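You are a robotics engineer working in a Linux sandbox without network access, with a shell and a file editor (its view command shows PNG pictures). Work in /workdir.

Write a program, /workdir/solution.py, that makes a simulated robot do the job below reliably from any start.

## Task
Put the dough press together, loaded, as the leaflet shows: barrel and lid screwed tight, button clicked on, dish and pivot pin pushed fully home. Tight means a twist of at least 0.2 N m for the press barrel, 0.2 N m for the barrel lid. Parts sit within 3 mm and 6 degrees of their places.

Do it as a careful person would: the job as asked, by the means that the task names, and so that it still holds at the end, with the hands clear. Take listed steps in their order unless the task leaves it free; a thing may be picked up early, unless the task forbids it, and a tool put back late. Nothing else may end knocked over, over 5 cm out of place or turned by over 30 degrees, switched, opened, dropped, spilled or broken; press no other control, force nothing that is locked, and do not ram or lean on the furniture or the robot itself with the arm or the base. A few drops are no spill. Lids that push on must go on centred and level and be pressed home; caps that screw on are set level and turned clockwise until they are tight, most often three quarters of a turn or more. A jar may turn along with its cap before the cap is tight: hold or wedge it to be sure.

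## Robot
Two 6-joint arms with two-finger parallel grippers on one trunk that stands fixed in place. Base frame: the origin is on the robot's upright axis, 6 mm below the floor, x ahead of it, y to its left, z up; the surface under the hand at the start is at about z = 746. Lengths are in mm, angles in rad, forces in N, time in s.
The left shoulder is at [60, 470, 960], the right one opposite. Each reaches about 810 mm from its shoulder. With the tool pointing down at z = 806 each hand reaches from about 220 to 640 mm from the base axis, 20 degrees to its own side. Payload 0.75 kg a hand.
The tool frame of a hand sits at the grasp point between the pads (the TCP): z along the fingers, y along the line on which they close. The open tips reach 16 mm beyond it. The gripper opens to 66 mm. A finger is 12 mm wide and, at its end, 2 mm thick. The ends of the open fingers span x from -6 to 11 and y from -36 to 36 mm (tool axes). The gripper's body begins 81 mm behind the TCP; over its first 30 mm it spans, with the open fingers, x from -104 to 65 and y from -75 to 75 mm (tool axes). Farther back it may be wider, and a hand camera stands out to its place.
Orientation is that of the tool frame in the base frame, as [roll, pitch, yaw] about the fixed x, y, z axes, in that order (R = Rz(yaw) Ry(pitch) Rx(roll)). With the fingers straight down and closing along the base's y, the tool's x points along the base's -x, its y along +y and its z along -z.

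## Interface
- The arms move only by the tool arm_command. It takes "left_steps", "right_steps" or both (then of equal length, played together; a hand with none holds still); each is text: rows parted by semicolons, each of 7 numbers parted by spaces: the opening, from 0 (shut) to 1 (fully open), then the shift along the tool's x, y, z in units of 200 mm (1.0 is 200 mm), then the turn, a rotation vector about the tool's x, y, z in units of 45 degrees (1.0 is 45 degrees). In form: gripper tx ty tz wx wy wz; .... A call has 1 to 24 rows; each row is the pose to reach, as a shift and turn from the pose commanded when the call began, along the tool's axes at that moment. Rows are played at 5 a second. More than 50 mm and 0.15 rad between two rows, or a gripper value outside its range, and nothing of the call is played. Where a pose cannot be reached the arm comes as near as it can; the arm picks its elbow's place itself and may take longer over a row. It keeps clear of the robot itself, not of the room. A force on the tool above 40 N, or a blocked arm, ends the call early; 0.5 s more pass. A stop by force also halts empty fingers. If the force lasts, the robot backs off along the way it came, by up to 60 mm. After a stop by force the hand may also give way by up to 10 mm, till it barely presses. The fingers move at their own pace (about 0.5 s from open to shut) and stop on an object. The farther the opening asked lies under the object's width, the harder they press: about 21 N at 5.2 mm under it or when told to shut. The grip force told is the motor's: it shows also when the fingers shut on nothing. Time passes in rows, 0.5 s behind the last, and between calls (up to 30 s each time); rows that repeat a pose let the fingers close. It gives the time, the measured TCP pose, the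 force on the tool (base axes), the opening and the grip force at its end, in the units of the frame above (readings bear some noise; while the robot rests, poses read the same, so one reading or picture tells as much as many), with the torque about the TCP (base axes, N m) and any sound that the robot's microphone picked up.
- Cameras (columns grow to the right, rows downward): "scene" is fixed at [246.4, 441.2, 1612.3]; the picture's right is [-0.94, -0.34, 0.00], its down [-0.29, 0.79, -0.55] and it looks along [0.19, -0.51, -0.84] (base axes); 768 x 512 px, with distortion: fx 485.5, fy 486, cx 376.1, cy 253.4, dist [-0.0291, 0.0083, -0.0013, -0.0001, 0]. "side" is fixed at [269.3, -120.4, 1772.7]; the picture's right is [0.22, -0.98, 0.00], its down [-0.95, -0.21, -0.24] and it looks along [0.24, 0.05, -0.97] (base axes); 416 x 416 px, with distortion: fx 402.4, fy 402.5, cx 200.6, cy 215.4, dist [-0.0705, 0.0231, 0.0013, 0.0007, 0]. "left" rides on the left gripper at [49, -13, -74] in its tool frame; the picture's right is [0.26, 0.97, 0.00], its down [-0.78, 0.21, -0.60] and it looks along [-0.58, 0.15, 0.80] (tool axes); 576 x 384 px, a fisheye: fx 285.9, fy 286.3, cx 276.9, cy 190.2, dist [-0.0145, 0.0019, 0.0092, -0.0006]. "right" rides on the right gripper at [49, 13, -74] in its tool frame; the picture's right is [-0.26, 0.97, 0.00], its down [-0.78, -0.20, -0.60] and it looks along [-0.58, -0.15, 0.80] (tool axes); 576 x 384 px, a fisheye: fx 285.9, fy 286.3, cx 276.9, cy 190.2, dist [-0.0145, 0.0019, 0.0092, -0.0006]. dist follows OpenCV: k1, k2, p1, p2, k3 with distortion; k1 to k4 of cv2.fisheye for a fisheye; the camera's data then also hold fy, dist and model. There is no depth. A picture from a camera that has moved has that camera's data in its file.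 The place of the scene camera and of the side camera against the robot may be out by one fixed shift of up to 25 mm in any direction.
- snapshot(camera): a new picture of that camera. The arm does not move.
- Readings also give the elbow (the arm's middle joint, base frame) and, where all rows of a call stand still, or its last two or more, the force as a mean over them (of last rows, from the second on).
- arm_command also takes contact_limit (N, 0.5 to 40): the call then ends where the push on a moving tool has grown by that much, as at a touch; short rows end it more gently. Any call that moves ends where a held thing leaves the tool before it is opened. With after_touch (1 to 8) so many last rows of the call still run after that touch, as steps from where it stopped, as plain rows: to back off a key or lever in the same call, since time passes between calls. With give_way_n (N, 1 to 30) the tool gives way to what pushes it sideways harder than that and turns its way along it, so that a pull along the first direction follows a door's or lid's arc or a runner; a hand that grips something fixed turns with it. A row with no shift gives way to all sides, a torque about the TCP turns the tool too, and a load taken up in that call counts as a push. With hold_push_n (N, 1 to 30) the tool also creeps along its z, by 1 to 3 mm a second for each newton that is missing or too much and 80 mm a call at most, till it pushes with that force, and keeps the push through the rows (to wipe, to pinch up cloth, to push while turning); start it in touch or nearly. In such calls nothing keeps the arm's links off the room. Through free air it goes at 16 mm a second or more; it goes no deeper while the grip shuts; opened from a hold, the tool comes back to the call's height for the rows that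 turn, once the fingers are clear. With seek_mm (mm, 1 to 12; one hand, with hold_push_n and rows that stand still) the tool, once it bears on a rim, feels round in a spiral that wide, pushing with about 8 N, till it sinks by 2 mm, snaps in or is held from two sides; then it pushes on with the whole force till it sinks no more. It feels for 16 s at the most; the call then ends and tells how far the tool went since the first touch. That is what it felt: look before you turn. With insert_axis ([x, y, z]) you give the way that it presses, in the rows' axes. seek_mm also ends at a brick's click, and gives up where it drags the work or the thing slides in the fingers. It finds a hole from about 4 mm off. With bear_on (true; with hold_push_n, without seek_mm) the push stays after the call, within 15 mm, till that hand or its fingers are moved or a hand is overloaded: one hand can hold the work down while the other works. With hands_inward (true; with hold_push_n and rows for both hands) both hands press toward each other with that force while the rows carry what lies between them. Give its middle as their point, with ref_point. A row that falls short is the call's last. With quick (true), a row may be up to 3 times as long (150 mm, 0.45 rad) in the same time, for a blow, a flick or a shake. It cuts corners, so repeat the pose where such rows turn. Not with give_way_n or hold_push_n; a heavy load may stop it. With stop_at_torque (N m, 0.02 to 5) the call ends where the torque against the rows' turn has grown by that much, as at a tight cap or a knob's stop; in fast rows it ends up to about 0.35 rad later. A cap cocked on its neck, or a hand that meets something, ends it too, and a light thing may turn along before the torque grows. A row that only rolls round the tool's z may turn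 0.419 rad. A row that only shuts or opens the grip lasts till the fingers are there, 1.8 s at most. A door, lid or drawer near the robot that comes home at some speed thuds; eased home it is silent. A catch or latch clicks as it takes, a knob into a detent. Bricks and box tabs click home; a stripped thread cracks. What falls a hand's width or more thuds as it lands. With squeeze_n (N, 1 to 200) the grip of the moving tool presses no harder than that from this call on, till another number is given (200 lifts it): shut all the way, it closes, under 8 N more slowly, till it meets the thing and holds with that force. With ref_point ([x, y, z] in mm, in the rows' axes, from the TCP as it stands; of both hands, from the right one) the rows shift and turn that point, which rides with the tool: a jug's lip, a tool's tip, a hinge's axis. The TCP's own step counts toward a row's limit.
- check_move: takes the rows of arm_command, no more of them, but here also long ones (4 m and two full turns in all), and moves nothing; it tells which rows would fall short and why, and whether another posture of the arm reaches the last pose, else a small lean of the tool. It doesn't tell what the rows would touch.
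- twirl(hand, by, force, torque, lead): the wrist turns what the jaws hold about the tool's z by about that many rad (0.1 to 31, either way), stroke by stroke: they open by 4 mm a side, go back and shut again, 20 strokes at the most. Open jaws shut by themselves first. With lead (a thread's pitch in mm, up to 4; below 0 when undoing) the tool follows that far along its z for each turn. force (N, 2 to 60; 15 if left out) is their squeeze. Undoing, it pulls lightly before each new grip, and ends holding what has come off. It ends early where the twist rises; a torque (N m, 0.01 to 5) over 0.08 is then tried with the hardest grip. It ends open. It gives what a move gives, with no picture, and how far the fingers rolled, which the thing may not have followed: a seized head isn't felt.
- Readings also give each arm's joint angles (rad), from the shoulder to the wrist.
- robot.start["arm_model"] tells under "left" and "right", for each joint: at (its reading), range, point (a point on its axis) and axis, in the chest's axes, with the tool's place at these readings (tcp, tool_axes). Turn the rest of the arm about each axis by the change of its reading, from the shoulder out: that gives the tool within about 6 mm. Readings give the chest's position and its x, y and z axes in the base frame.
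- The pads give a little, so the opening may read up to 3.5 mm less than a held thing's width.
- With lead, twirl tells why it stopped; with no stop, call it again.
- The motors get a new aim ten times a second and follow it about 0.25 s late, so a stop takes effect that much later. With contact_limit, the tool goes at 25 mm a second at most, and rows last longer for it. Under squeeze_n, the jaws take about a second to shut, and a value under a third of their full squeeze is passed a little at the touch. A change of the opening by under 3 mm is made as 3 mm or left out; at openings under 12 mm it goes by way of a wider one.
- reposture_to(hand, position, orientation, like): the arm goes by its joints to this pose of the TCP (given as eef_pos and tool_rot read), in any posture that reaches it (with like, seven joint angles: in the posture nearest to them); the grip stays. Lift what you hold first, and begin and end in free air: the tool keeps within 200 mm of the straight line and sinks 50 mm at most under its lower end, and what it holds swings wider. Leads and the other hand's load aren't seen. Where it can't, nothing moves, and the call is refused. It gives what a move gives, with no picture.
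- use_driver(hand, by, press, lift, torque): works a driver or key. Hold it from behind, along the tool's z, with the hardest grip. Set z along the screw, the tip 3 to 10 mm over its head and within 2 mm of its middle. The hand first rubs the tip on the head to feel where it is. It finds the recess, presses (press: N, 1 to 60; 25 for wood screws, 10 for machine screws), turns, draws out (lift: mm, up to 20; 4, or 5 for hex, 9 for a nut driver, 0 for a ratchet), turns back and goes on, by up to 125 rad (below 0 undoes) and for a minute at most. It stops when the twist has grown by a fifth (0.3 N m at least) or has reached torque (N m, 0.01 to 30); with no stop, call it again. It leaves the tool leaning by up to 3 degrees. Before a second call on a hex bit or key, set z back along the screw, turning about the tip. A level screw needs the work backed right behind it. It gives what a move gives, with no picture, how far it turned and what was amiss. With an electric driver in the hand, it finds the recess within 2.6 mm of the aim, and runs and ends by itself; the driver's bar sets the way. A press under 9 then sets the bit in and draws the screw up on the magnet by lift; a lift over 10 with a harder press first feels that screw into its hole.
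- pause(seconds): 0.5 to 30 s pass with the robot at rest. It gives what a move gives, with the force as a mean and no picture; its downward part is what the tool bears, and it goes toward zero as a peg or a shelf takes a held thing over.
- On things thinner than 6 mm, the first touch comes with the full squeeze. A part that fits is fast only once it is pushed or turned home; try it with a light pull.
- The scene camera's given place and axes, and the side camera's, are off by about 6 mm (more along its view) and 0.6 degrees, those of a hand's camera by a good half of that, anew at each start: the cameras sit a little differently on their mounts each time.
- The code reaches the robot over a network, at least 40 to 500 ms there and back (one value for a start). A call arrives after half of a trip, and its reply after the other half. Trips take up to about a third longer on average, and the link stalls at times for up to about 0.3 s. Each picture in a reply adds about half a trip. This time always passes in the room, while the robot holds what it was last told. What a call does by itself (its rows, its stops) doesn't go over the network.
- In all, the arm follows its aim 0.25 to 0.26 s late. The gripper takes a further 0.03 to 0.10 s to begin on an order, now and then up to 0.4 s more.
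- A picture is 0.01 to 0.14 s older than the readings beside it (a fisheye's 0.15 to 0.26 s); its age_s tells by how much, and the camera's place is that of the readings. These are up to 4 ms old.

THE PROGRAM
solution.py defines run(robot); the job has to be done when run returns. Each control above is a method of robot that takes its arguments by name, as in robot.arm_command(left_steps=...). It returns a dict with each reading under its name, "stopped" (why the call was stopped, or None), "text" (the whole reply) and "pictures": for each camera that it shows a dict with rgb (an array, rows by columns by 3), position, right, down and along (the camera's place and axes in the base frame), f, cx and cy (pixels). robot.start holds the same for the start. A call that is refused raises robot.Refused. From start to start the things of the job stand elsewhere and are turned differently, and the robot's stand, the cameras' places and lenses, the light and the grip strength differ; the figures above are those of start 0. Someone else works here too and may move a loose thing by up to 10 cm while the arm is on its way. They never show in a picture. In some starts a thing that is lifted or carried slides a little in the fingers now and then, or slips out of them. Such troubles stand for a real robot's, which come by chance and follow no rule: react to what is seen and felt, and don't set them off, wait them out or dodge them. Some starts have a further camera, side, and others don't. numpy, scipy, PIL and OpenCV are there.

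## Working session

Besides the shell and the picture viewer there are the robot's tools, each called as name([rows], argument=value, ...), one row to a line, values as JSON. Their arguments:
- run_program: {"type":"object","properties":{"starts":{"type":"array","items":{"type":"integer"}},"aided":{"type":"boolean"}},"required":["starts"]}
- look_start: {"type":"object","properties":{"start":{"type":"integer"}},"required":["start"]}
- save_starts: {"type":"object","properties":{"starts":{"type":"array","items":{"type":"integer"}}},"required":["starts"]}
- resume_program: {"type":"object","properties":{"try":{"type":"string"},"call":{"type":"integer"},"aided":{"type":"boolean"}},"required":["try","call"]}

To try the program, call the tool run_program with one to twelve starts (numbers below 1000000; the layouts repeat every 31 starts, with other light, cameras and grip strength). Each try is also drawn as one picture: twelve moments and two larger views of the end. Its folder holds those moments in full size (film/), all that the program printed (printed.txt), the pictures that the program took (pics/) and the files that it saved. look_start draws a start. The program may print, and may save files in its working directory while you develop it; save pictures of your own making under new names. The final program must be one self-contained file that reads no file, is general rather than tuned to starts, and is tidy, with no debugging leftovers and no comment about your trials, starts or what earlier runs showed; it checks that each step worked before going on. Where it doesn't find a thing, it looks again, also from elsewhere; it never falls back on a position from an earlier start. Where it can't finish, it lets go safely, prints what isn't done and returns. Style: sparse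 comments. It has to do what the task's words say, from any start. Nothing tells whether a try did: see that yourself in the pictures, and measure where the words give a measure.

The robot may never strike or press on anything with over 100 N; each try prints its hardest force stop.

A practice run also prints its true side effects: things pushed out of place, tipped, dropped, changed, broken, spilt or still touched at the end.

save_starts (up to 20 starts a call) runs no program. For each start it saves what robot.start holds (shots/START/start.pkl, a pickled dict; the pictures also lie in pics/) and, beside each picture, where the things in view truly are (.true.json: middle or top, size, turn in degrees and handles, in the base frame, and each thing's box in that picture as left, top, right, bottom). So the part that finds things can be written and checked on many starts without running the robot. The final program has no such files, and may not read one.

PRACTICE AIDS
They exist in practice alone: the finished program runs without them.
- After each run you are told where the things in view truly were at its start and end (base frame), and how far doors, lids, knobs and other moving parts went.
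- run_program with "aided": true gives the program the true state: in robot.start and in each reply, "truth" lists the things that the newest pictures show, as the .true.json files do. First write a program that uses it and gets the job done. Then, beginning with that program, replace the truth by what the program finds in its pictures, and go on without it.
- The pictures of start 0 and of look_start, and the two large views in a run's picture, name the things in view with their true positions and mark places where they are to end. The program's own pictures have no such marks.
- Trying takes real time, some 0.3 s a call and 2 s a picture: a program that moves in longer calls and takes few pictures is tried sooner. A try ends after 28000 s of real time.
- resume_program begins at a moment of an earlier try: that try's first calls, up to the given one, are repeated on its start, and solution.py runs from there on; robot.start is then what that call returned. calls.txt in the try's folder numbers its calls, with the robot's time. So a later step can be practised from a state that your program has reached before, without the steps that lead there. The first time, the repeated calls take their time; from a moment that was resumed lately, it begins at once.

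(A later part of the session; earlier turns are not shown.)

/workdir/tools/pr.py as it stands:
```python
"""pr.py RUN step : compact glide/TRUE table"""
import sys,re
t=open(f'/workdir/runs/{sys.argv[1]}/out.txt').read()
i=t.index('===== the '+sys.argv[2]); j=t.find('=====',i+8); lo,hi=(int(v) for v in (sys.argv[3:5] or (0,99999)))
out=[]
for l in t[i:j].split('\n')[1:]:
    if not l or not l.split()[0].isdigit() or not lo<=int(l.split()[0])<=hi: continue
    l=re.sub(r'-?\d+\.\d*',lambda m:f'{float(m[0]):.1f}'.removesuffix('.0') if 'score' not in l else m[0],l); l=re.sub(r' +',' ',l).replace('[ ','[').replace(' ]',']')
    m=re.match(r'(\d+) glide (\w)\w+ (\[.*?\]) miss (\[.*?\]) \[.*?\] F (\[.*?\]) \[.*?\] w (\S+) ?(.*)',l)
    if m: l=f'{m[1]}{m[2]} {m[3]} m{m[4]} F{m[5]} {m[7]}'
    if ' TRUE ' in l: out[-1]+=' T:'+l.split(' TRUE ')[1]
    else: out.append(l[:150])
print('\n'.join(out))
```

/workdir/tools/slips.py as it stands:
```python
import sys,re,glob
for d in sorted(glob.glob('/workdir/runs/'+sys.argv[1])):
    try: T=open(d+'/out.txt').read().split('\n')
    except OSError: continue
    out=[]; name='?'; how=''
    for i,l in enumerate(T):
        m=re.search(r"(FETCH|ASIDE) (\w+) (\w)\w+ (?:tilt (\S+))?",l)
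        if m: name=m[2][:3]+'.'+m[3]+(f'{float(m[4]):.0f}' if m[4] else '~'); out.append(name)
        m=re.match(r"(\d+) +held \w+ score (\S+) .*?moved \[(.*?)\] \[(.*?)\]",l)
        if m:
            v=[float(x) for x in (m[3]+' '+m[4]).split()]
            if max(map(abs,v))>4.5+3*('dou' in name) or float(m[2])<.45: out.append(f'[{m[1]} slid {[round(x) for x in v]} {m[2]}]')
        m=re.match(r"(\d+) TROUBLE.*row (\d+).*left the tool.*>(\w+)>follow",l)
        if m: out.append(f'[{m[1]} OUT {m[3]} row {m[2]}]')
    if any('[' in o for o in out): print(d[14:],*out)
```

View /workdir/v/m.png

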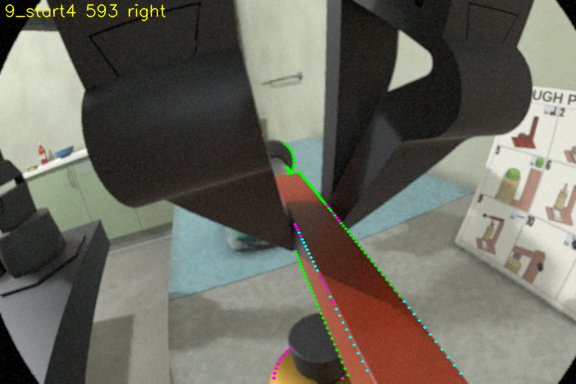

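```bash
cd /workdir && python3 tools/pr.py 039_start4 lever 796 890 | grep -v travel | cut -c1-200; cat tools/show.py
```

```text
796 fit ['lever'] score 0.74 n 119 moved [8.52 17.34 0.41] [-0.2 0.23 1.95]
796 fit ['lever'] score 0.64 n 97 moved [-0.26 -0.86 -0.32] [-0.08 -0. 0.73]
796 fit ['lever'] score 0.76 n 145 moved [-0.9 -0.41 -1.5] [-0.16 0.05 0.65]
796 LOCATE lever [351.22 -82.82] merit 0.48 score 0.72 others []
796 fit ['cradle'] score 0.87 n 194 moved [-0.38 -0.11 -0.85] [-0.04 0.05 -1.51]
796 fit ['cradle'] score 0.89 n 192 moved [-0.14 1. -0.23] [-0.14 0.08 1.2]
796 fit ['cradle'] score 0.86 n 151 moved [-0.04 0.72 -0.67] [-0.11 0.14 1.38]
796 LOCATE cradle [327.32 -195.42] merit 0.55 score 0.88 others []
796 fit ['pin'] score 0.82 n 48 moved [0.34 -1.14 -0.54] [-0. -0.03 -0.96]
796 fit ['pin'] score 0.88 n 48 moved [-0.7 -1.26 0.84] [-0. -0.01 -0.86]
796 fit ['pin'] score 0.83 n 40 moved [0.73 1.07 0.12] [-0.01 -0.03 0.4]
796 LOCATE pin [328.59 -193.88] merit 0.54 score 0.84 others []
796 FETCH lever right tilt -32 cost 1.2 seat 0.3 0.1
799 fit ['lever'] score 0.58 n 94 moved [-4.6 1.44 -0.42] [-0.07 -0.26 0.86]
800r [332.8 -74.9 793.4] m[-0.8 3 0.2] F[0.6 3.5 2.9] 
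801r [332.9 -74.7 762.4] m[0.1 -0.8 1.1] F[0 0.8 3] 
802r [332.9 -74.6 754.4] m[-0.1 -0.9 -0.8] F[-2.7 -7.4 4.2] 
803 grip right 0 15.5 22.8 
804r [332.8 -74.9 799.4] m[0.8 0.3 -0.6] F[4.1 9 -6.8] 
805 held lever score 0.72 0.51 n 117 moved [-0.38 -0.17 -0.26] [0.1 0.17 0.49]
808r [403.4 64.7 971.5] m[0.5 0.1 -1.4] F[2.6 3.1 2.8] 
809 held lever score 0.73 0.49 n 120 moved [2.45 -0.67 0.15] [-0.62 -0.95 -0.35]
809 fit ['stand'] score 1.00 n 14 moved [-0.59 0.18 0.05] [-0.04 -0.05 0.01]
810r [402.5 67.4 968] m[0.3 -0.3 -0.9] F[-9.9 -13.4 -5] 
811 held lever score 0.81 0.51 n 133 moved [0.03 -0.09 0.19] [-0.73 -0.27 0.28]
811 fit ['stand'] score 0.97 n 12 moved [-0.35 0.43 0.33] [-0.04 -0.03 0.01]
812r [402.6 67.7 963.4] m[0.5 -0.1 -1.6] F[2.7 3.3 2] 
813r [402.6 67.7 961.4] m[-0.7 -0.4 -2.1] F[-0.7 -1.2 -0.3]  T:lever [-23.2 -0.7 214] yaw -1 tilt 91 [198 230]
814r [402.6 67.7 955.2] m[-0.2 0.2 1] F[0.5 1.2 1.2] 
815 held lever score 0.78 0.50 n 128 moved [0.4 0.03 -0.26] [-0.5 -0.33 0.06]
815 fit ['stand'] score 0.84 n 14 moved [-0.67 0.23 0.07] [-0.04 -0.06 0.01]
815 feed 17.8 [0.4 -0.2 0] [0 0 0] T:lever [-24.1 -0.9 211] yaw -1 tilt 91 [195 227]
816r [402.2 68 951.5] m[0.3 0.7 2.3] F[3.9 4.7 4.4] 
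817 held lever score 0.77 0.53 n 128 moved [0.92 -0.5 0.36] [-0.45 0.73 -1.39]
817 fit ['stand'] score 0.98 n 19 moved [-0.64 0.19 0.08] [-0.04 -0.06 0.01]
817 feed 15.5 [2.3 -0.3 0] [0 0 0] T:lever [-25.1 -1.2 207] yaw 0 tilt 91 [186 227]
818r [401.9 68.5 949.9] m[-0.5 -0.3 3.2] F[10.1 14.2 -0.6] 
819 held lever score 0.73 0.49 n 124 moved [-0.02 -0.24 0.57] [-0. 1.45 -0.48]
819 fit ['stand'] score 0.98 n 18 moved [-0.83 0.32 0.08] [-0.05 -0.08 0.02]
819 feed 15.6 [0.6 -0.4 0] [0 0 0] T:lever [-24.1 -0.9 207] yaw -2 tilt 91 [186 228]
820r [400.9 68.5 957.9] m[0 -0.3 2.3] F[9 13.6 -1.4] 
821r [400.9 68.5 949.8] m[0.9 0.9 4] F[2.3 3.2 3.2] 
822 held lever score 0.75 0.51 n 124 moved [-0.7 -0.11 0.78] [0.05 0.38 0.14]
822 fit ['stand'] score 0.95 n 14 moved [-0.86 0.28 0.08] [-0.04 -0.08 0.02]
822 feed 14.6 [0.7 2.2 0] [0 0 0] T:lever [-26.1 -1.5 208] yaw -2 tilt 91 [190 227]
823r [400 66 957.2] m[-1.2 0.8 0.8] F[9.8 13 -1.2] 
824r [400 66 948.6] m[0.6 0.8 2.1] F[2.2 5.1 3] 
825 held lever score 0.69 0.48 n 121 moved [-0.05 -0.49 0.87] [-0.32 2.52 -0.52]
825 fit ['stand'] score 0.95 n 18 moved [-0.55 0.22 0.15] [-0.03 -0.05 0.01]
825 feed 13.7 [0.9 -0.2 0] [0 0 0] T:lever [-22.9 -1.6 204] yaw -2 tilt 91 [181 227]
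826r [397.6 65.2 956.9] m[0.5 1 1.4] F[9.5 13.7 -0.3] 
827r [397.6 65.2 947.7] m[0.1 0.9 2.5] F[2.7 3.6 4.2] 
828 held lever score 0.73 0.48 n 117 moved [-4.52 -0.43 5.18] [2.17 4.21 -1.05]
828 fit ['stand'] score 0.87 n 18 moved [-1.07 0.39 0.37] [-0.04 -0.09 0.02]
828 feed 13.7 [0.2 6 0] [-1.4 0 -0] T:lever [-21.4 -3.3 204] yaw -2 tilt 90 [180 227]
829r [396.4 57.5 957.9] m[0.6 -0 1.3] F[8.7 11.8 -1.1] 
830r [396.4 57.5 948.1] m[1.8 -0.4 3.2] F[3.5 2.6 4] 
831 held lever score 0.55 0.40 n 100 moved [-1.21 -0.71 1.9] [0.14 3.05 -0.71]
831 fit ['stand'] score 0.71 n 18 moved [0.2 0.12 -0.27] [-0.09 -0.09 -0.08]
831 feed 13.5 [1.4 -0.4 0] [1.1 0.8 0] T:lever [-14.4 -2.5 206] yaw -2 tilt 88 [183 228]
832r [394.5 53.5 957.4] m[-0.2 1 1.3] F[8.5 11 -1.3] 
833r [394.5 53.5 947.6] m[0.8 0.9 4.8] F[1.9 2.4 4.7] 
834 held lever score 0.47 0.34 n 87 moved [1.04 -0.81 -0.58] [-0.2 1.78 -0.63]
834 fit ['stand'] score 0.63 n 19 moved [-0.48 0.37 0.17] [-0.07 -0.09 -0.03]
834 feed 12.7 [-0.2 -3.9 0] [-0.4 -1.3 -0] T:lever [-12 -3.9 207] yaw -2 tilt 88 [186 228]
835r [393.2 58.9 957.2] m[-0.8 0.5 0.4] F[0.9 0 -6.7] 
836r [393.2 58.9 947.5] m[-1.1 1.4 3.4] F[-1.6 -1.4 3.6] 
837 held lever score 0.31 0.25 n 71 moved [-0.19 -0.89 0.37] [-0.8 2.56 -1.38]
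837 fit ['stand'] score 0.65 n 21 moved [-1.04 -0.79 0.99] [-0.02 0.11 0.18]
837 feed 8.1 [-4.2 4 0] [-0.4 1.3 -0] T:lever [-17 -8.3 206] yaw -3 tilt 88 [183 228]
838r [393.4 57.6 944.6] m[-1.2 2.7 6.5] F[1.5 3.3 3.9] 
839 held lever score 0.31 0.24 n 77 moved [1.56 -1.35 -1.58] [-0.59 3.1 -1.5]
839 fit ['stand'] score 0.56 n 20 moved [-0.23 -0.74 1.67] [-0.08 0.02 0.05]
839 feed 7.2 [-4.3 3.7 0] [-0.4 1.3 -0] T:lever [-17 -8.3 205] yaw -3 tilt 88 [182 228]
840 held lever score 0.37 0.25 n 79 moved [1.41 -1.24 -1.67] [-0.27 3.51 -0.71]
840 fit ['stand'] score 0.54 n 20 moved [-0.82 -1.32 1.77] [-0.15 0.07 0.16]
841r [395.9 54.5 946.1] m[-0.3 0.8 1.7] F[6.3 7.3 -5.1] 
842r [395.1 51.6 945.1] m[0.7 2.1 3] F[9 10.9 -1.3] 
843r [394.9 50.6 943.1] m[0.3 1.7 4.4] F[7.6 10.4 -0.5] 
844r [395.1 51.6 940.1] m[0.6 1.1 4.8] F[-2.5 -2.9 1.1] 
846 grip right 30.2 30.7 0.1 heard: thud
847r [396.2 52.7 989.9] m[0.3 0.3 0.2] F[-1.7 -1.5 -4.7]  T:lever [-140.4 62.1 10] yaw 38 tilt 90 [-8 28]
850 fit ['stand'] score 0.94 n 106 moved [2.3 0.2 0.93] [0.07 -0. -0.35]
850 fit ['lever'] score 0.30 n 49 moved [-0.37 -0.46 -5.99] [2.7 -0.74 -0.35]
852 fit ['stand'] score 0.88 n 122 moved [-2.05 1.54 -0.08] [0.11 0.12 0.18]
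852 fit ['lever'] score 0.25 n 39 moved [0.53 2.62 -2.12] [3.4 -0.87 -0.25]
855 fit ['stand'] score 0.93 n 137 moved [-1.65 -0.05 0.38] [0.12 0.12 -0.09]
855 fit ['lever'] score 0.15 n 27 moved [-0.03 -0.5 1.1] [2.7 -0.71 -0.41]
855 TROUBLE Trouble('the lever is not in its place') lay_lever_in>inspect>unfit
856l [380 440 961.3] m[0.5 -0.7 -1] F[7.2 -1.8 0.2] 
857r [308.6 49.4 981.1] m[-0.1 -0.4 0.3] F[2.1 12.3 -0.1] 
860 fit ['stand'] score 0.86 n 592 moved [0.51 -0.88 0.48] [0.03 0.28 -0.03]
860 calibration 1.7 [-0.8 0.6 0.1 5.3 1.7 -3.8 0 -0.1 -0.6 -0.3 -0.3 -0.5 -0.7 -0.5 0.1 -0] [402.9 62.2 731.3 -183.2]
862 fit ['stand'] score 0.90 n 601 moved [-0.06 -0.15 -0.11] [-0.16 -0.03 -0.13]
862 calibration 0.5 [-0.8 0.6 0.1 5.3 1.7 -3.9 0 -0.1 -0.6 -0.3 -0.3 -0.4 -0.6 -0.5 0.1 -0] [402.8 62.2 731.2 -183.3]
865 fit ['stand'] score 0.87 n 533 moved [0.23 -0.43 -0.22] [-0.08 -0.03 -0.02]
865 calibration 0.3 [0.4 0.2 -0.3 0.8 -0.2 6.1 0 -0.1 -0.5 -0.4 0.5 0.5 -0.1 0 -0.3 0] [402.9 62.1 731.2 -183.3]
867 fit ['stand'] score 0.84 n 578 moved [0.02 0.08 0.19] [-0.04 0.14 0.25]
867 calibration 0.7 [0.4 0.2 -0.3 0.8 -0.2 6.2 0 -0.1 -0.5 -0.3 0.5 0.5 -0.1 0 -0.3 0] [402.9 62.2 731.2 -183.2]
888 fit ['lever'] score 0.19 n 32 moved [6.17 10.78 0.86] [-0.04 -0.01 -2.48]
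888 fit ['lever'] score 0.22 n 49 moved [0.12 0.08 0.21] [-0.03 0.02 0.79]
888 fit ['lever'] score 0.10 n 21 moved [-0.5 0.28 -0.36] [0. -0. 0.17]
888 fit ['lever'] score 0.73 n 134 moved [-0.4 1.32 -0.55] [0.06 0.14 -2.27]
888 fit ['lever'] score 0.64 n 122 moved [-0.47 0.48 -0.86] [0.02 -0.01 -0.13]
888 fit ['lever'] score 0.90 n 146 moved [1.6 -2.1 1.31] [0.01 -0. 0.06]
888 fit ['lever'] score 0.53 n 94 moved [-0.57 1.33 0.48] [-0.03 0.16 1.77]
888 fit ['lever'] score 0.42 n 73 moved [-0.45 0.37 0.02] [0. -0.01 0.49]
888 fit ['lever'] score 0.68 n 113 moved [-0.63 -2.3 -1.2] [0.13 0.06 -2.7]
888 fit ['lever'] score 0.44 n 92 moved [-0.32 -2.43 -0.02] [0.03 -0.07 4.15]
888 fit ['lever'] score 0.45 n 95 moved [-1.13 0.22 -0.67] [0.04 -0. 0.18]
888 fit ['lever'] score 0.53 n 112 moved [-0.39 -1.59 -1.24] [0.05 -0.02 -0.51]
888 fit ['lever'] score 0.72 n 132 moved [-7.94 26.19 -0.33] [0.05 0.16 -7.24]
888 fit ['lever'] score 0.64 n 122 moved [-0.48 0.61 -0.93] [0.02 -0.01 -0.16]
888 fit ['lever'] score 0.85 n 122 moved [0.1 -1.46 0.39] [-0.04 -0.01 -0.18]
888 LOCATE lever [497.1 183.82] merit 0.52 score 0.75 others [0.4 0.29]
888 fit ['cradle'] score 0.88 n 182 moved [0.35 0.81 0.51] [-0.09 -0.04 2.66]
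888 fit ['cradle'] score 0.88 n 184 moved [-0.62 0.21 0.57] [-0.17 -0. -1.36]
888 fit ['cradle'] score 0.88 n 132 moved [0.07 -0.13 -0.16] [-0.08 -0.05 -0.93]
888 LOCATE cradle [327.66 -194.62] merit 0.55 score 0.88 others []
888 fit ['pin'] score 0.92 n 47 moved [0.57 -0.48 -0.42] [-0.01 -0.04 0.47]
888 fit ['pin'] score 0.82 n 46 moved [-1.01 -1.73 1.2] [-0. -0.02 -1.19]
888 fit ['pin'] score 0.74 n 20 moved [-0.35 -1.03 0.32] [-0. -0.01 -0.48]
888 LOCATE pin [329.16 -194.36] merit 0.51 score 0.84 others []
888 FETCH lever left tilt -12 cost 0.3 seat 0.1 0.1
890 fit ['lever'] score 0.45 n 73 moved [-1.91 3.11 -1.08] [0.13 -0.08 0.29]
890 TROUBLE Trouble('the lever is not where it was') lay_lever_in>fetch>pick>take_hold
"""show.py RUN call[,call..] [crop x0 y0 x1 y1 | auto] : snapshots with their fits -> v/m.png"""
import sys,pickle,glob,cv2,numpy as np,os
sys.path.insert(0,'/workdir/tools'); from mont import mont
def load(run): return [l for l in pickle.load(open(sorted(glob.glob(f'/workdir/runs/{run}'))[-1]+'/log.pkl','rb')) if l[0]=='snap']
def rgb(l): return cv2.imdecode(np.frombuffer(l[3]['rgb'],np.uint8),1)
def pic(l,sc=1.,box=None,dots=True):
    im=cv2.resize((255*(rgb(l)[:,:,::-1]/255.)**.75).astype(np.uint8),None,fx=sc,fy=sc,interpolation=cv2.INTER_CUBIC)
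    for f in l[8] if dots else []:
        for u,c,g in zip(f['pixels'],f['crease'],f['good']):
            cv2.circle(im,tuple(int(v) for v in (u+.5)*sc*16-8),14,((0,255,0) if not c else (255,255,0)) if g else (255,0,255),-1,cv2.LINE_AA,4)
    im=im[::-1,::-1]
    if box: b=(np.array(box)*sc).astype(int); im=im[b[1]:b[3],b[0]:b[2]]
    return im.copy()
if __name__=='__main__':
    ims,labs=[],[]; box=[int(v) for v in os.environ['BOX'].split(',')] if 'BOX' in os.environ else None
    for a in sys.argv[1:]:
        run,_,calls=a.partition(':'); S=load(run)
        if not calls: print(run,' '.join(f'{l[2]}{l[1][0]}{len(l[8])}' for l in S)); continue
        for c in calls.split(','):
            l=min(S,key=lambda l:abs(l[2]-int(c))); ims.append(pic(l,float(os.environ.get('SC',1)),box,'RAW' not in os.environ)); labs.append(f'{run[-8:]} {l[2]} {l[1]}')
    if ims: mont(ims,int(os.environ.get('COLS',min(len(ims),max(1,1500//ims[0].shape[1])))),'/workdir/v/m.png',1.,labs)
```

```bash
cd /workdir && cat src/d_track.py src/c_hand.py && python3 tools/slips.py '0[23]*' | tail -30
```

```text
# ---------------------------------------------------------------- fitting shapes to pictures

def tint_of(name, colours):
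    """How much the colours look like the tint; about 1 for a clear case."""
    r, g, b = colours[..., 0], colours[..., 1], colours[..., 2]
    total = r + g + b + 24
    red = 4 * (r - g - .7 * abs(g - b)) / total
    if name == 'red':
        return red
    if name == 'steel':
        return -red
    if name == 'gold':
        return 4 * (g - b) / total - .3 * np.maximum(red, 0) - 4 * np.maximum(g - r, 0) / total
    if name == 'wood':
        return 4 * (r - b) / total
    if name == 'green':
        return (6 * g - 4 * r - 2 * b) / total
    if name == 'white':
        return 1.5 * np.log(total) - 2 * abs(r - b) / total
    if name == 'black':
        return -np.log(total) - 3 * abs(r - b) / total
    if name == 'dotted':
        (a, b), (_, c) = (np.gradient(slope) for slope in np.gradient(np.log(total)))
        return .5 * np.log(cv2.GaussianBlur(np.maximum(a + c - 1.5 * np.hypot(a - c, 2 * b), 0), (0, 0), 2) + .002)
    return -np.log(total)


class Picture:
    def __init__(self, data):
        self.data, self.size = data, np.array(data['rgb'].shape[1::-1])
        self.image = cv2.GaussianBlur(data['rgb'].astype(np.float32), (0, 0), .6)
        u, _, v = np.linalg.svd(np.c_[data['right'], data['down'], data['along']])
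        self.pose = frame(u @ v, data['position'])
        self.focal, self.tints = data['f'], {}

    def project(self, points):
        """Pixels of points given in the camera's frame."""
        x, y, z, k = points[..., 0], points[..., 1], points[..., 2], self.data.get('dist', [0] * 5)
        if self.data.get('model') == 'fisheye':
            r = np.hypot(x, y) + 1e-9
            angle = np.minimum(np.arctan2(r, z), 1.6)
            s = angle ** 2
            scale = angle * (1 + s * (k[0] + s * (k[1] + s * (k[2] + s * k[3])))) / r
            a, b = x * scale, y * scale
        else:
            x, y = x / np.maximum(z, 1), y / np.maximum(z, 1)
            s = np.minimum(x * x + y * y, 2)
            scale = 1 + s * (k[0] + s * (k[1] + s * k[4]))
            a = x * scale + 2 * k[2] * x * y + k[3] * (s + 2 * x * x)
            b = y * scale + 2 * k[3] * x * y + k[2] * (s + 2 * y * y)
        return np.stack([self.focal * a + self.data['cx'], self.data.get('fy', self.focal) * b + self.data['cy']], -1)

    def inside(self, pixels, margin=4):
        within = ((pixels > margin) & (pixels < self.size - 1 - margin)).all(-1)
        if self.data.get('model') == 'fisheye':
            within &= norm(pixels - [self.data['cx'], self.data['cy']], axis=-1) < 1.03 * self.focal - margin
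        return within

    def colours(self, pixels):
        pixels = pixels.astype(np.float32)
        return cv2.remap(self.image, pixels[..., 0], pixels[..., 1], cv2.INTER_CUBIC, borderMode=cv2.BORDER_REPLICATE)

    def tint(self, name):
        if name not in self.tints:
            self.tints[name] = tint_of(name, self.image)
        return self.tints[name]

    def agreement(self, pixels, normals, kinds, reach):
        """For many outlines at once: how well the picture changes across each, judged reach pixels to either side."""
        total, worth = np.zeros(len(pixels)), 0
        for kind in set(kinds):
            rows, tint = kinds == kind, self.tint(kind)
            aside = normals[rows] * (min(reach, 1.8) if kind == 'hole' else reach)
            inner, outer = (cv2.remap(tint, (pixels[:, rows] + side * aside).astype(np.float32), None, cv2.INTER_LINEAR,
                                      borderMode=cv2.BORDER_REPLICATE) for side in (-1, 1))
            change, weight = inner - outer, {'crease': .25, 'grey': .6}.get(kind, 1)
            change = abs(change) if weight < 1 else change
            total += weight * (np.maximum(change, -.1) / (abs(change) + .25) * self.inside(pixels[:, rows])).sum(1)
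            worth += weight * rows.sum()
        return total / worth


def hidden(points, blockers, margin=-.8):
    """Which points lie behind a blocker; all in the camera's frame."""
    covered, reach = np.zeros(len(points), bool), norm(points, axis=1)
    for shape, pose in blockers:
        covered |= hits(shape, inv(pose)[:3, 3], points @ pose[:3, :3], margin).min(0) < 1 - 3 / reach
    return covered


class Outline:
    """The visible edge points of a shape at a pose in the camera's frame."""

    def __init__(self, picture, shape, pose, blockers=(), step=None):
        eye = inv(pose)[:3, 3]
        step = step or np.clip(norm(eye) / 60, 1.5, 3.1)
        found = [(*edge, np.full(len(edge[0]), i)) for i, solid in enumerate(shape) for edge in solid.edges(eye, step)]
        points, along, away, owner = (np.concatenate(column) for column in zip(*found))
        rays = points - eye
        reach = norm(rays, axis=1)
        outward = unit(np.cross(rays, along))
        outward *= np.where((outward * away).sum(1) < 0, -1, 1)[:, None]
        tints = np.array([solid.tint for solid in shape] + ['none'])
        aside = outward * reach[:, None] * .004
        outer, inner = hits(shape, eye, rays + aside), hits(shape, eye, rays - aside)
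        beyond = tints[np.where(np.isfinite(outer.min(0)), outer.argmin(0), -1)]
        alike = beyond == tints[owner]
        seam = alike & (outer.argmin(0) != inner.argmin(0))
        seam &= np.maximum(abs(outer.min(0) - 1), abs(inner.min(0) - 1)) * reach < 4
        pixels = picture.project(place(pose, points))
        tangent = picture.project(place(pose, points + along)) - pixels
        normal = unit(tangent[:, ::-1] * [1, -1])
        normal *= np.sign(((picture.project(place(pose, points + outward)) - pixels) * normal).sum(1))[:, None]
        keep = ~seam & (hits(shape, eye, rays, .35).min(0) > 1 - 1.2 / reach)
        keep &= norm(tangent, axis=1) > .12 * picture.focal / reach
        whole = keep.sum()
        keep &= picture.inside(pixels) & ~hidden(place(pose, points), blockers)
        self.share, self.keep = keep.sum() / max(whole, 1), keep
        self.points, self.pixels, self.normal = points[keep], pixels[keep], normal[keep]
        self.kind, self.owner = np.where(alike, 'crease', tints[owner])[keep], owner[keep]

    def evidence(self, picture, reach):
        """Offsets along each normal, with the contrast and the edge's plausibility there."""
        offsets = np.arange(-reach - 2, reach + 2.1, .5)
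        line = self.pixels[:, None] + self.normal[:, None] * offsets[None, :, None]
        tangent = (self.normal[:, ::-1] * [1, -1])[:, None] * np.where(self.kind == 'hole', .4, 1)[:, None, None]
        profile = sum(picture.colours(line + tangent * k) for k in (-1, 0, 1)) / 3
        contrast = norm(profile[:, 5:-3] - profile[:, 3:-5], axis=2)
        weight = contrast / (contrast + 8)
        for kind in set(self.kind):
            rows = self.kind == kind
            if kind in ('crease', 'grey'):
                weight[rows] *= .5
            else:
                tint = tint_of(kind, profile[rows])
                weight[rows] *= np.clip((tint[:, :-8] - tint[:, 8:]) / .4, 0, 1)
        return offsets[4:-4], contrast, weight

    def candidates(self, picture, reach):
        offsets, contrast, weight = self.evidence(picture, reach)
        a, b, c = contrast[:, :-2], contrast[:, 1:-1], contrast[:, 2:]
        where = offsets[1:-1] + .25 * (a - c) / np.minimum(a - 2 * b + c, -1e-6)
        weight = np.where((b > a) & (b >= c) & (b > 2.5), weight[:, 1:-1], 0)
        best = np.argsort(-weight, axis=1)[:, :3]
        return np.take_along_axis(where, best, 1), np.take_along_axis(weight, best, 1)


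FINE = ((6, 2.5), (4, 1.2), (3, .8))


class Guess:
    """A shape's likely pose in the camera's frame, with its spread (mm, degrees) about a basis fixed in the shape."""

    def __init__(self, shape, pose, spread, basis=np.eye(4), blockers=()):
        self.shape, self.pose, self.basis, self.blockers = shape, pose, basis, blockers
        self.spread = np.array(spread, float) * [1, 1, 1, 1.75, 1.75, 1.75]

    def moved(self, pose, amount):
        return pose @ self.basis @ twist(amount * TWIST_UNITS) @ inv(self.basis)


class Fit:
    """Moves a shape till its edges lie on the picture's.

    info weighs a twist of the result; score is the share of edge points that found their edge.
    """

    def __init__(self, picture, guess, start=None, stages=FINE):
        prior = np.diag(1 / guess.spread ** 2)
        self.pose, self.info = guess.pose if start is None else start, prior * 0
        self.score = self.merit = self.count = 0
        for reach, width in stages:
            self.outline = line = Outline(picture, guess.shape, self.pose, guess.blockers)
            if len(line.points) < 12:
                return
            where, weight = line.candidates(picture, reach)
            rows = np.arange(len(where))

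            def offset(T):
                return ((picture.project(place(T, line.points)) - line.pixels) * line.normal).sum(1)

            slope = np.array([offset(guess.moved(self.pose, d * .01)) * 100 for d in np.eye(6)]).T
            for _ in range(5):
                miss = where - offset(self.pose)[:, None]
                trust = weight / (1 + (miss / width) ** 2) ** 2
                self.miss, self.trust = miss[rows, trust.argmax(1)], trust.max(1)
                self.info = slope.T @ (slope * self.trust[:, None]) / width ** 2
                drift = untwist(inv(guess.pose @ guess.basis) @ self.pose @ guess.basis) / TWIST_UNITS
                pull = slope.T @ (self.trust * self.miss) / width ** 2 - prior @ drift
                self.pose = guess.moved(self.pose, np.linalg.solve(self.info + prior, pull))
        good = (abs(self.miss) < 1.2) & (self.trust > .08)
        worth = np.where(line.kind == 'crease', .3, 1)
        self.count, self.score = good.sum(), good @ worth / worth.sum()
        self.merit = (worth * np.sqrt(self.trust)).sum() / (worth.sum() + 10)


def search(picture, guess, tries=1500):
    """Draws poses from the guess, narrows in on those whose outline suits the picture, and fits the best."""
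    random, leaders, width, best = np.random.default_rng(0), np.zeros((1, 6)), 1.2 * guess.spread, guess.pose
    for stage in range(5):
        line = Outline(picture, guess.shape, best, guess.blockers)
        if len(line.points) < 12:
            break
        some = random.permutation(len(line.points))[:160]
        amounts = leaders[random.integers(len(leaders), size=tries)] + random.normal(size=(tries, 6)) * width
        amounts[:len(leaders)] = leaders
        turns = Rotation.from_rotvec(amounts[:, 3:] / 100).as_matrix()
        points = place(inv(guess.basis), line.points[some]) @ turns.transpose(0, 2, 1) + amounts[:, None, :3]
        pixels = picture.project(place(guess.pose @ guess.basis, points).astype(np.float32))
        scale = picture.focal / norm(best[:3, 3]) * norm(np.r_[width[:3], width[3:] / 100 * points.std((0, 1)).max()])
        scores = picture.agreement(pixels, line.normal[some], line.kind[some], np.clip(scale / 5, 1.3, 9))
        scores -= .002 * ((amounts / guess.spread) ** 2).sum(1)
        order = np.argsort(-scores)
        leaders, ranked = amounts[order[:25]], pixels[order[:25]]
        best, width, tries = guess.moved(guess.pose, leaders[0]), width * .45, 700
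        if scale < 2.5:
            break
    starts = [best]
    if stage:
        apart = np.flatnonzero(norm(ranked - ranked[0], axis=2).mean(1) > 2.5)
        starts += [guess.moved(guess.pose, leaders[i]) for i in apart[:1]]
    return max((Fit(picture, guess, start) for start in starts), key=lambda fit: fit.merit)
# ---------------------------------------------------------------- the hand

# Cross-sections of a finger in the tool frame: z, x from, x to, y from, y to (y beyond its pad).
FINGER = np.array([(16, -1.1, 8.3, 0, 2.5), (-25, -15.7, 17, 3.8, 19.7), (-54, -27, 27, 7, 28), (-81, -27, 27, 7, 30)])
FINGER_EDGES = [((-1.8, .06, 14), (-23.9, 6.1, -48), (-1, 0, 0)), ((.8, -.13, 16), (6.4, -.13, 16), (0, 0, 1)),
                ((7.51, 4.67, -28), (10.04, 6.13, -41.5), (-1, 0, 0)), ((11.6, 6.47, -44.3), (17.9, 7.4, -51.1), (-1, 0, 0)),
                ((4, 7.52, -55.44), (16, 7.52, -55.44), (0, 0, 1)), ((9.17, 3.74, 13), (16.92, 19.66, -25), (1, 1, 0))]
PALM = [((-25, 30), (-75, 75), (-105, -81)), ((-110, -25), (-25, 25), (-145, -81)),
        ((30, 65), (-28, 28), (-100, -70)), ((-33, 33), (-30, 30), (-220, -105))]
OPEN = 66.
PAD = shift(3.6, 0, 11)


def finger_sections(opening, side, heights):
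    x0, x1, y0, y1 = (np.interp(-np.array(heights), -FINGER[:, 0], FINGER[:, i]) for i in range(1, 5))
    return np.concatenate([np.c_[x, side * (y + opening / 2), heights] for x in (x0, (x0 + x1) / 2, x1) for y in (y0, y1)])


def finger_edges(opening):
    return [Wire('dark', *((np.array(ends) + [0, opening / 2, 0]) * [1, side, 1]), np.array(away) * [1, side, 1])
            for *ends, away in FINGER_EDGES for side in (-1, 1)]


def finger_solids(opening):
    return [Hull(finger_sections(opening, side, (16, -25, -54, -68))) for side in (-1, 1)]


def box_points(ends, pitch=20):
    grid = np.array(list(itertools.product(*(np.linspace(a, b, 2 + int((b - a) / pitch)) for a, b in ends))))
    return grid[((grid == grid.min(0)) | (grid == grid.max(0))).any(1)]


PALM_POINTS = np.concatenate([box_points(ends) for ends in PALM])


@functools.lru_cache(64)
def finger_points(opening, tips=True):
    heights = (16, 8, 0, -10, -22, -36, -52, -66)[0 if tips else 3:]
    return np.concatenate([finger_sections(opening, side, heights) for side in (-1, 1)])
020_start9 but.l-12 [529 slid [2, 0, -5, 0, 2, 0] 0.82] lev.r30
021_start9 but.l-12 [529 slid [1, 0, -5, 0, 2, 0] 0.75]
022_start9 but.l-12 [529 slid [2, 0, -6, 0, 2, 0] 0.77] lev.r30 pin.r-12 [575 slid [-7, 0, -4, 0, 2, 0] 0.89] [604 slid [0, 0, 0, 0, -7, 1] 0.83]
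023_start9 but.l-12 lev.r30 pin.r-12 [597 slid [0, 0, 0, 0, 0, 0] 0.35]
025_start10 dis.l~ [60 slid [0, 0, 1, 0, 0, 1] 0.41] dis.l-0 dis.r-0 [171 slid [3, 0, 6, -1, 0, 0] 0.26] dis.r~ dis.r-0 dis.r-0 [295 slid [-1, 0, 3, 0, 1, 1] 0.27] dis.r-0 [362 slid [-1, 0, 3, 1, 1, 2] 0.27] dis.r~
025_start3 plu.l~ but.r~ dis.l-0 dis.l-0 [177 slid [1, 2, 0, 0, 0, -1] 0.28] dis.l-0 [241 slid [1, 0, 10, 0, 2, 0] 0.30] die.l15 die.l15 die.l15 die.l15 die.l15 die.l15
025_start4 lid.r~ but.r~ dis.l-0 dis.l-0 [186 slid [3, 0, 7, 0, 2, 0] 0.31] die.l15 die.l15 die.l15 bar.l45 bar.l~ [439 OUT glide row 6]
025_start5 but.r~ but.r~ bar.l~ plu.l~ dis.l-0 dis.r-12 [269 slid [6, 1, 6, 0, 0, 1] 0.24] dis.r~ dis.r~ dis.r~ dis.r~
025_start6 bar.l~ die.l~ plu.r~ dis.l-0 dis.r-0 [200 slid [1, 0, 8, 1, 1, 1] 0.27] dis.r~ dis.r~ dis.r~ dis.r~
027_start10 dis.l~ [60 slid [-1, 0, 0, -1, 0, 0] 0.40] dis.l-0 die.l15 bar.l55 bar.l~ bar.l35 dou.l-0 plu.r-22 lid.r-42 but.l-12 lev.r30 pin.r-12
027_start2 die.r~ plu.r~ dis.l-0 die.l-22 die.l~ die.l-22 bar.l55 bar.l~ bar.r45 dou.l-12 [456 slid [-3, 0, 3, 1, -1, 0] 0.38] plu.r-32 lid.r30 but.l-12 lev.r~ lev.l-12 pin.r-22
027_start3 plu.l~ but.r~ dis.l-0 die.l15 bar.l-145 bar.r~ bar.r~ bar.r~ bar.l55 dou.l-0 plu.l-0 lid.r~ lid.l-12 but.l-22 lev.l-42 lev.l30 lev.l-12 [701 slid [1, 0, -8, 1, 0, 0] 0.60] [704 slid [1, -2, -7, -1, 0, 0] 0.53] lev.l~ lev.l-12 [787 slid [0, -1, -10, 2, -1, 0] 0.56] [790 slid [2, -2, -6, -1, 0, 0] 0.55] lev.l~ lev.l-12 lev.l-12 [919 slid [2, -1, -10, 1, 0, 0] 0.54] [924 slid [1, 0, 1, 0, 2, 1] 0.38]
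027_start6 bar.l~ [59 OUT travel row 11] die.l~ plu.r~ dis.l-12 [163 OUT glide row 5] dis.l-12 die.l15 bar.l35 [273 OUT glide row 6] bar.l45 dou.l-12 plu.l-12 lid.r30 but.l-22 lev.r~ lev.l-12 pin.r-22
036_start0 bar.l~ [57 OUT glide row 6] bar.r~ lid.r~ die.l~ dis.l-0 die.l15 bar.l45 bar.l~ bar.l~ bar.l~ bar.l~
036_start12 bar.l~ lid.l~ die.l~ dis.l15 die.l15 bar.l-135 bar.l~ bar.l45 [290 slid [-5, 0, 8, 0, 2, 0] 0.78] bar.l~ bar.l~ bar.l~ bar.l~ bar.l~
036_start4 lid.r~ but.r~ dis.l-0 die.l15 die.l15 bar.l45 bar.l~ bar.l45 [302 OUT glide row 5] bar.l45 [351 OUT travel row 9]
038_start4 bar.l45 bar.l~ bar.l45 bar.l~ bar.l45 bar.l~ bar.l45 bar.l~ bar.l45 bar.l~ bar.l45 bar.l~ bar.l45 bar.l~ bar.l45 bar.l~ bar.l45 [358 OUT glide row 6] bar.l45 [405 OUT glide row 6] bar.l45 bar.l~ bar.l45 bar.l~ bar.l45 bar.l~ bar.l45 bar.l~ bar.l45 bar.l~ bar.l45 [537 OUT glide row 6] bar.l45 bar.l~ bar.l45 bar.l~ bar.l45 bar.l~ bar.l45 bar.l~
039_start4 bar.l45 bar.l~ bar.l-135 dou.l-0 plu.l-22 lid.r~ lid.l-12 but.r-22 lev.r-32 lev.r~ lev.r-32 lev.r~ lev.r-32 lev.r~ lev.r-32 [759 OUT glide row 6] lev.r-32 [828 slid [-5, 0, 5, 2, 4, -1] 0.73] [837 slid [0, -1, 0, -1, 3, -1] 0.31] [839 slid [2, -1, -2, -1, 3, -2] 0.31] [840 slid [1, -1, -2, 0, 4, -1] 0.37] lev.l-12
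```

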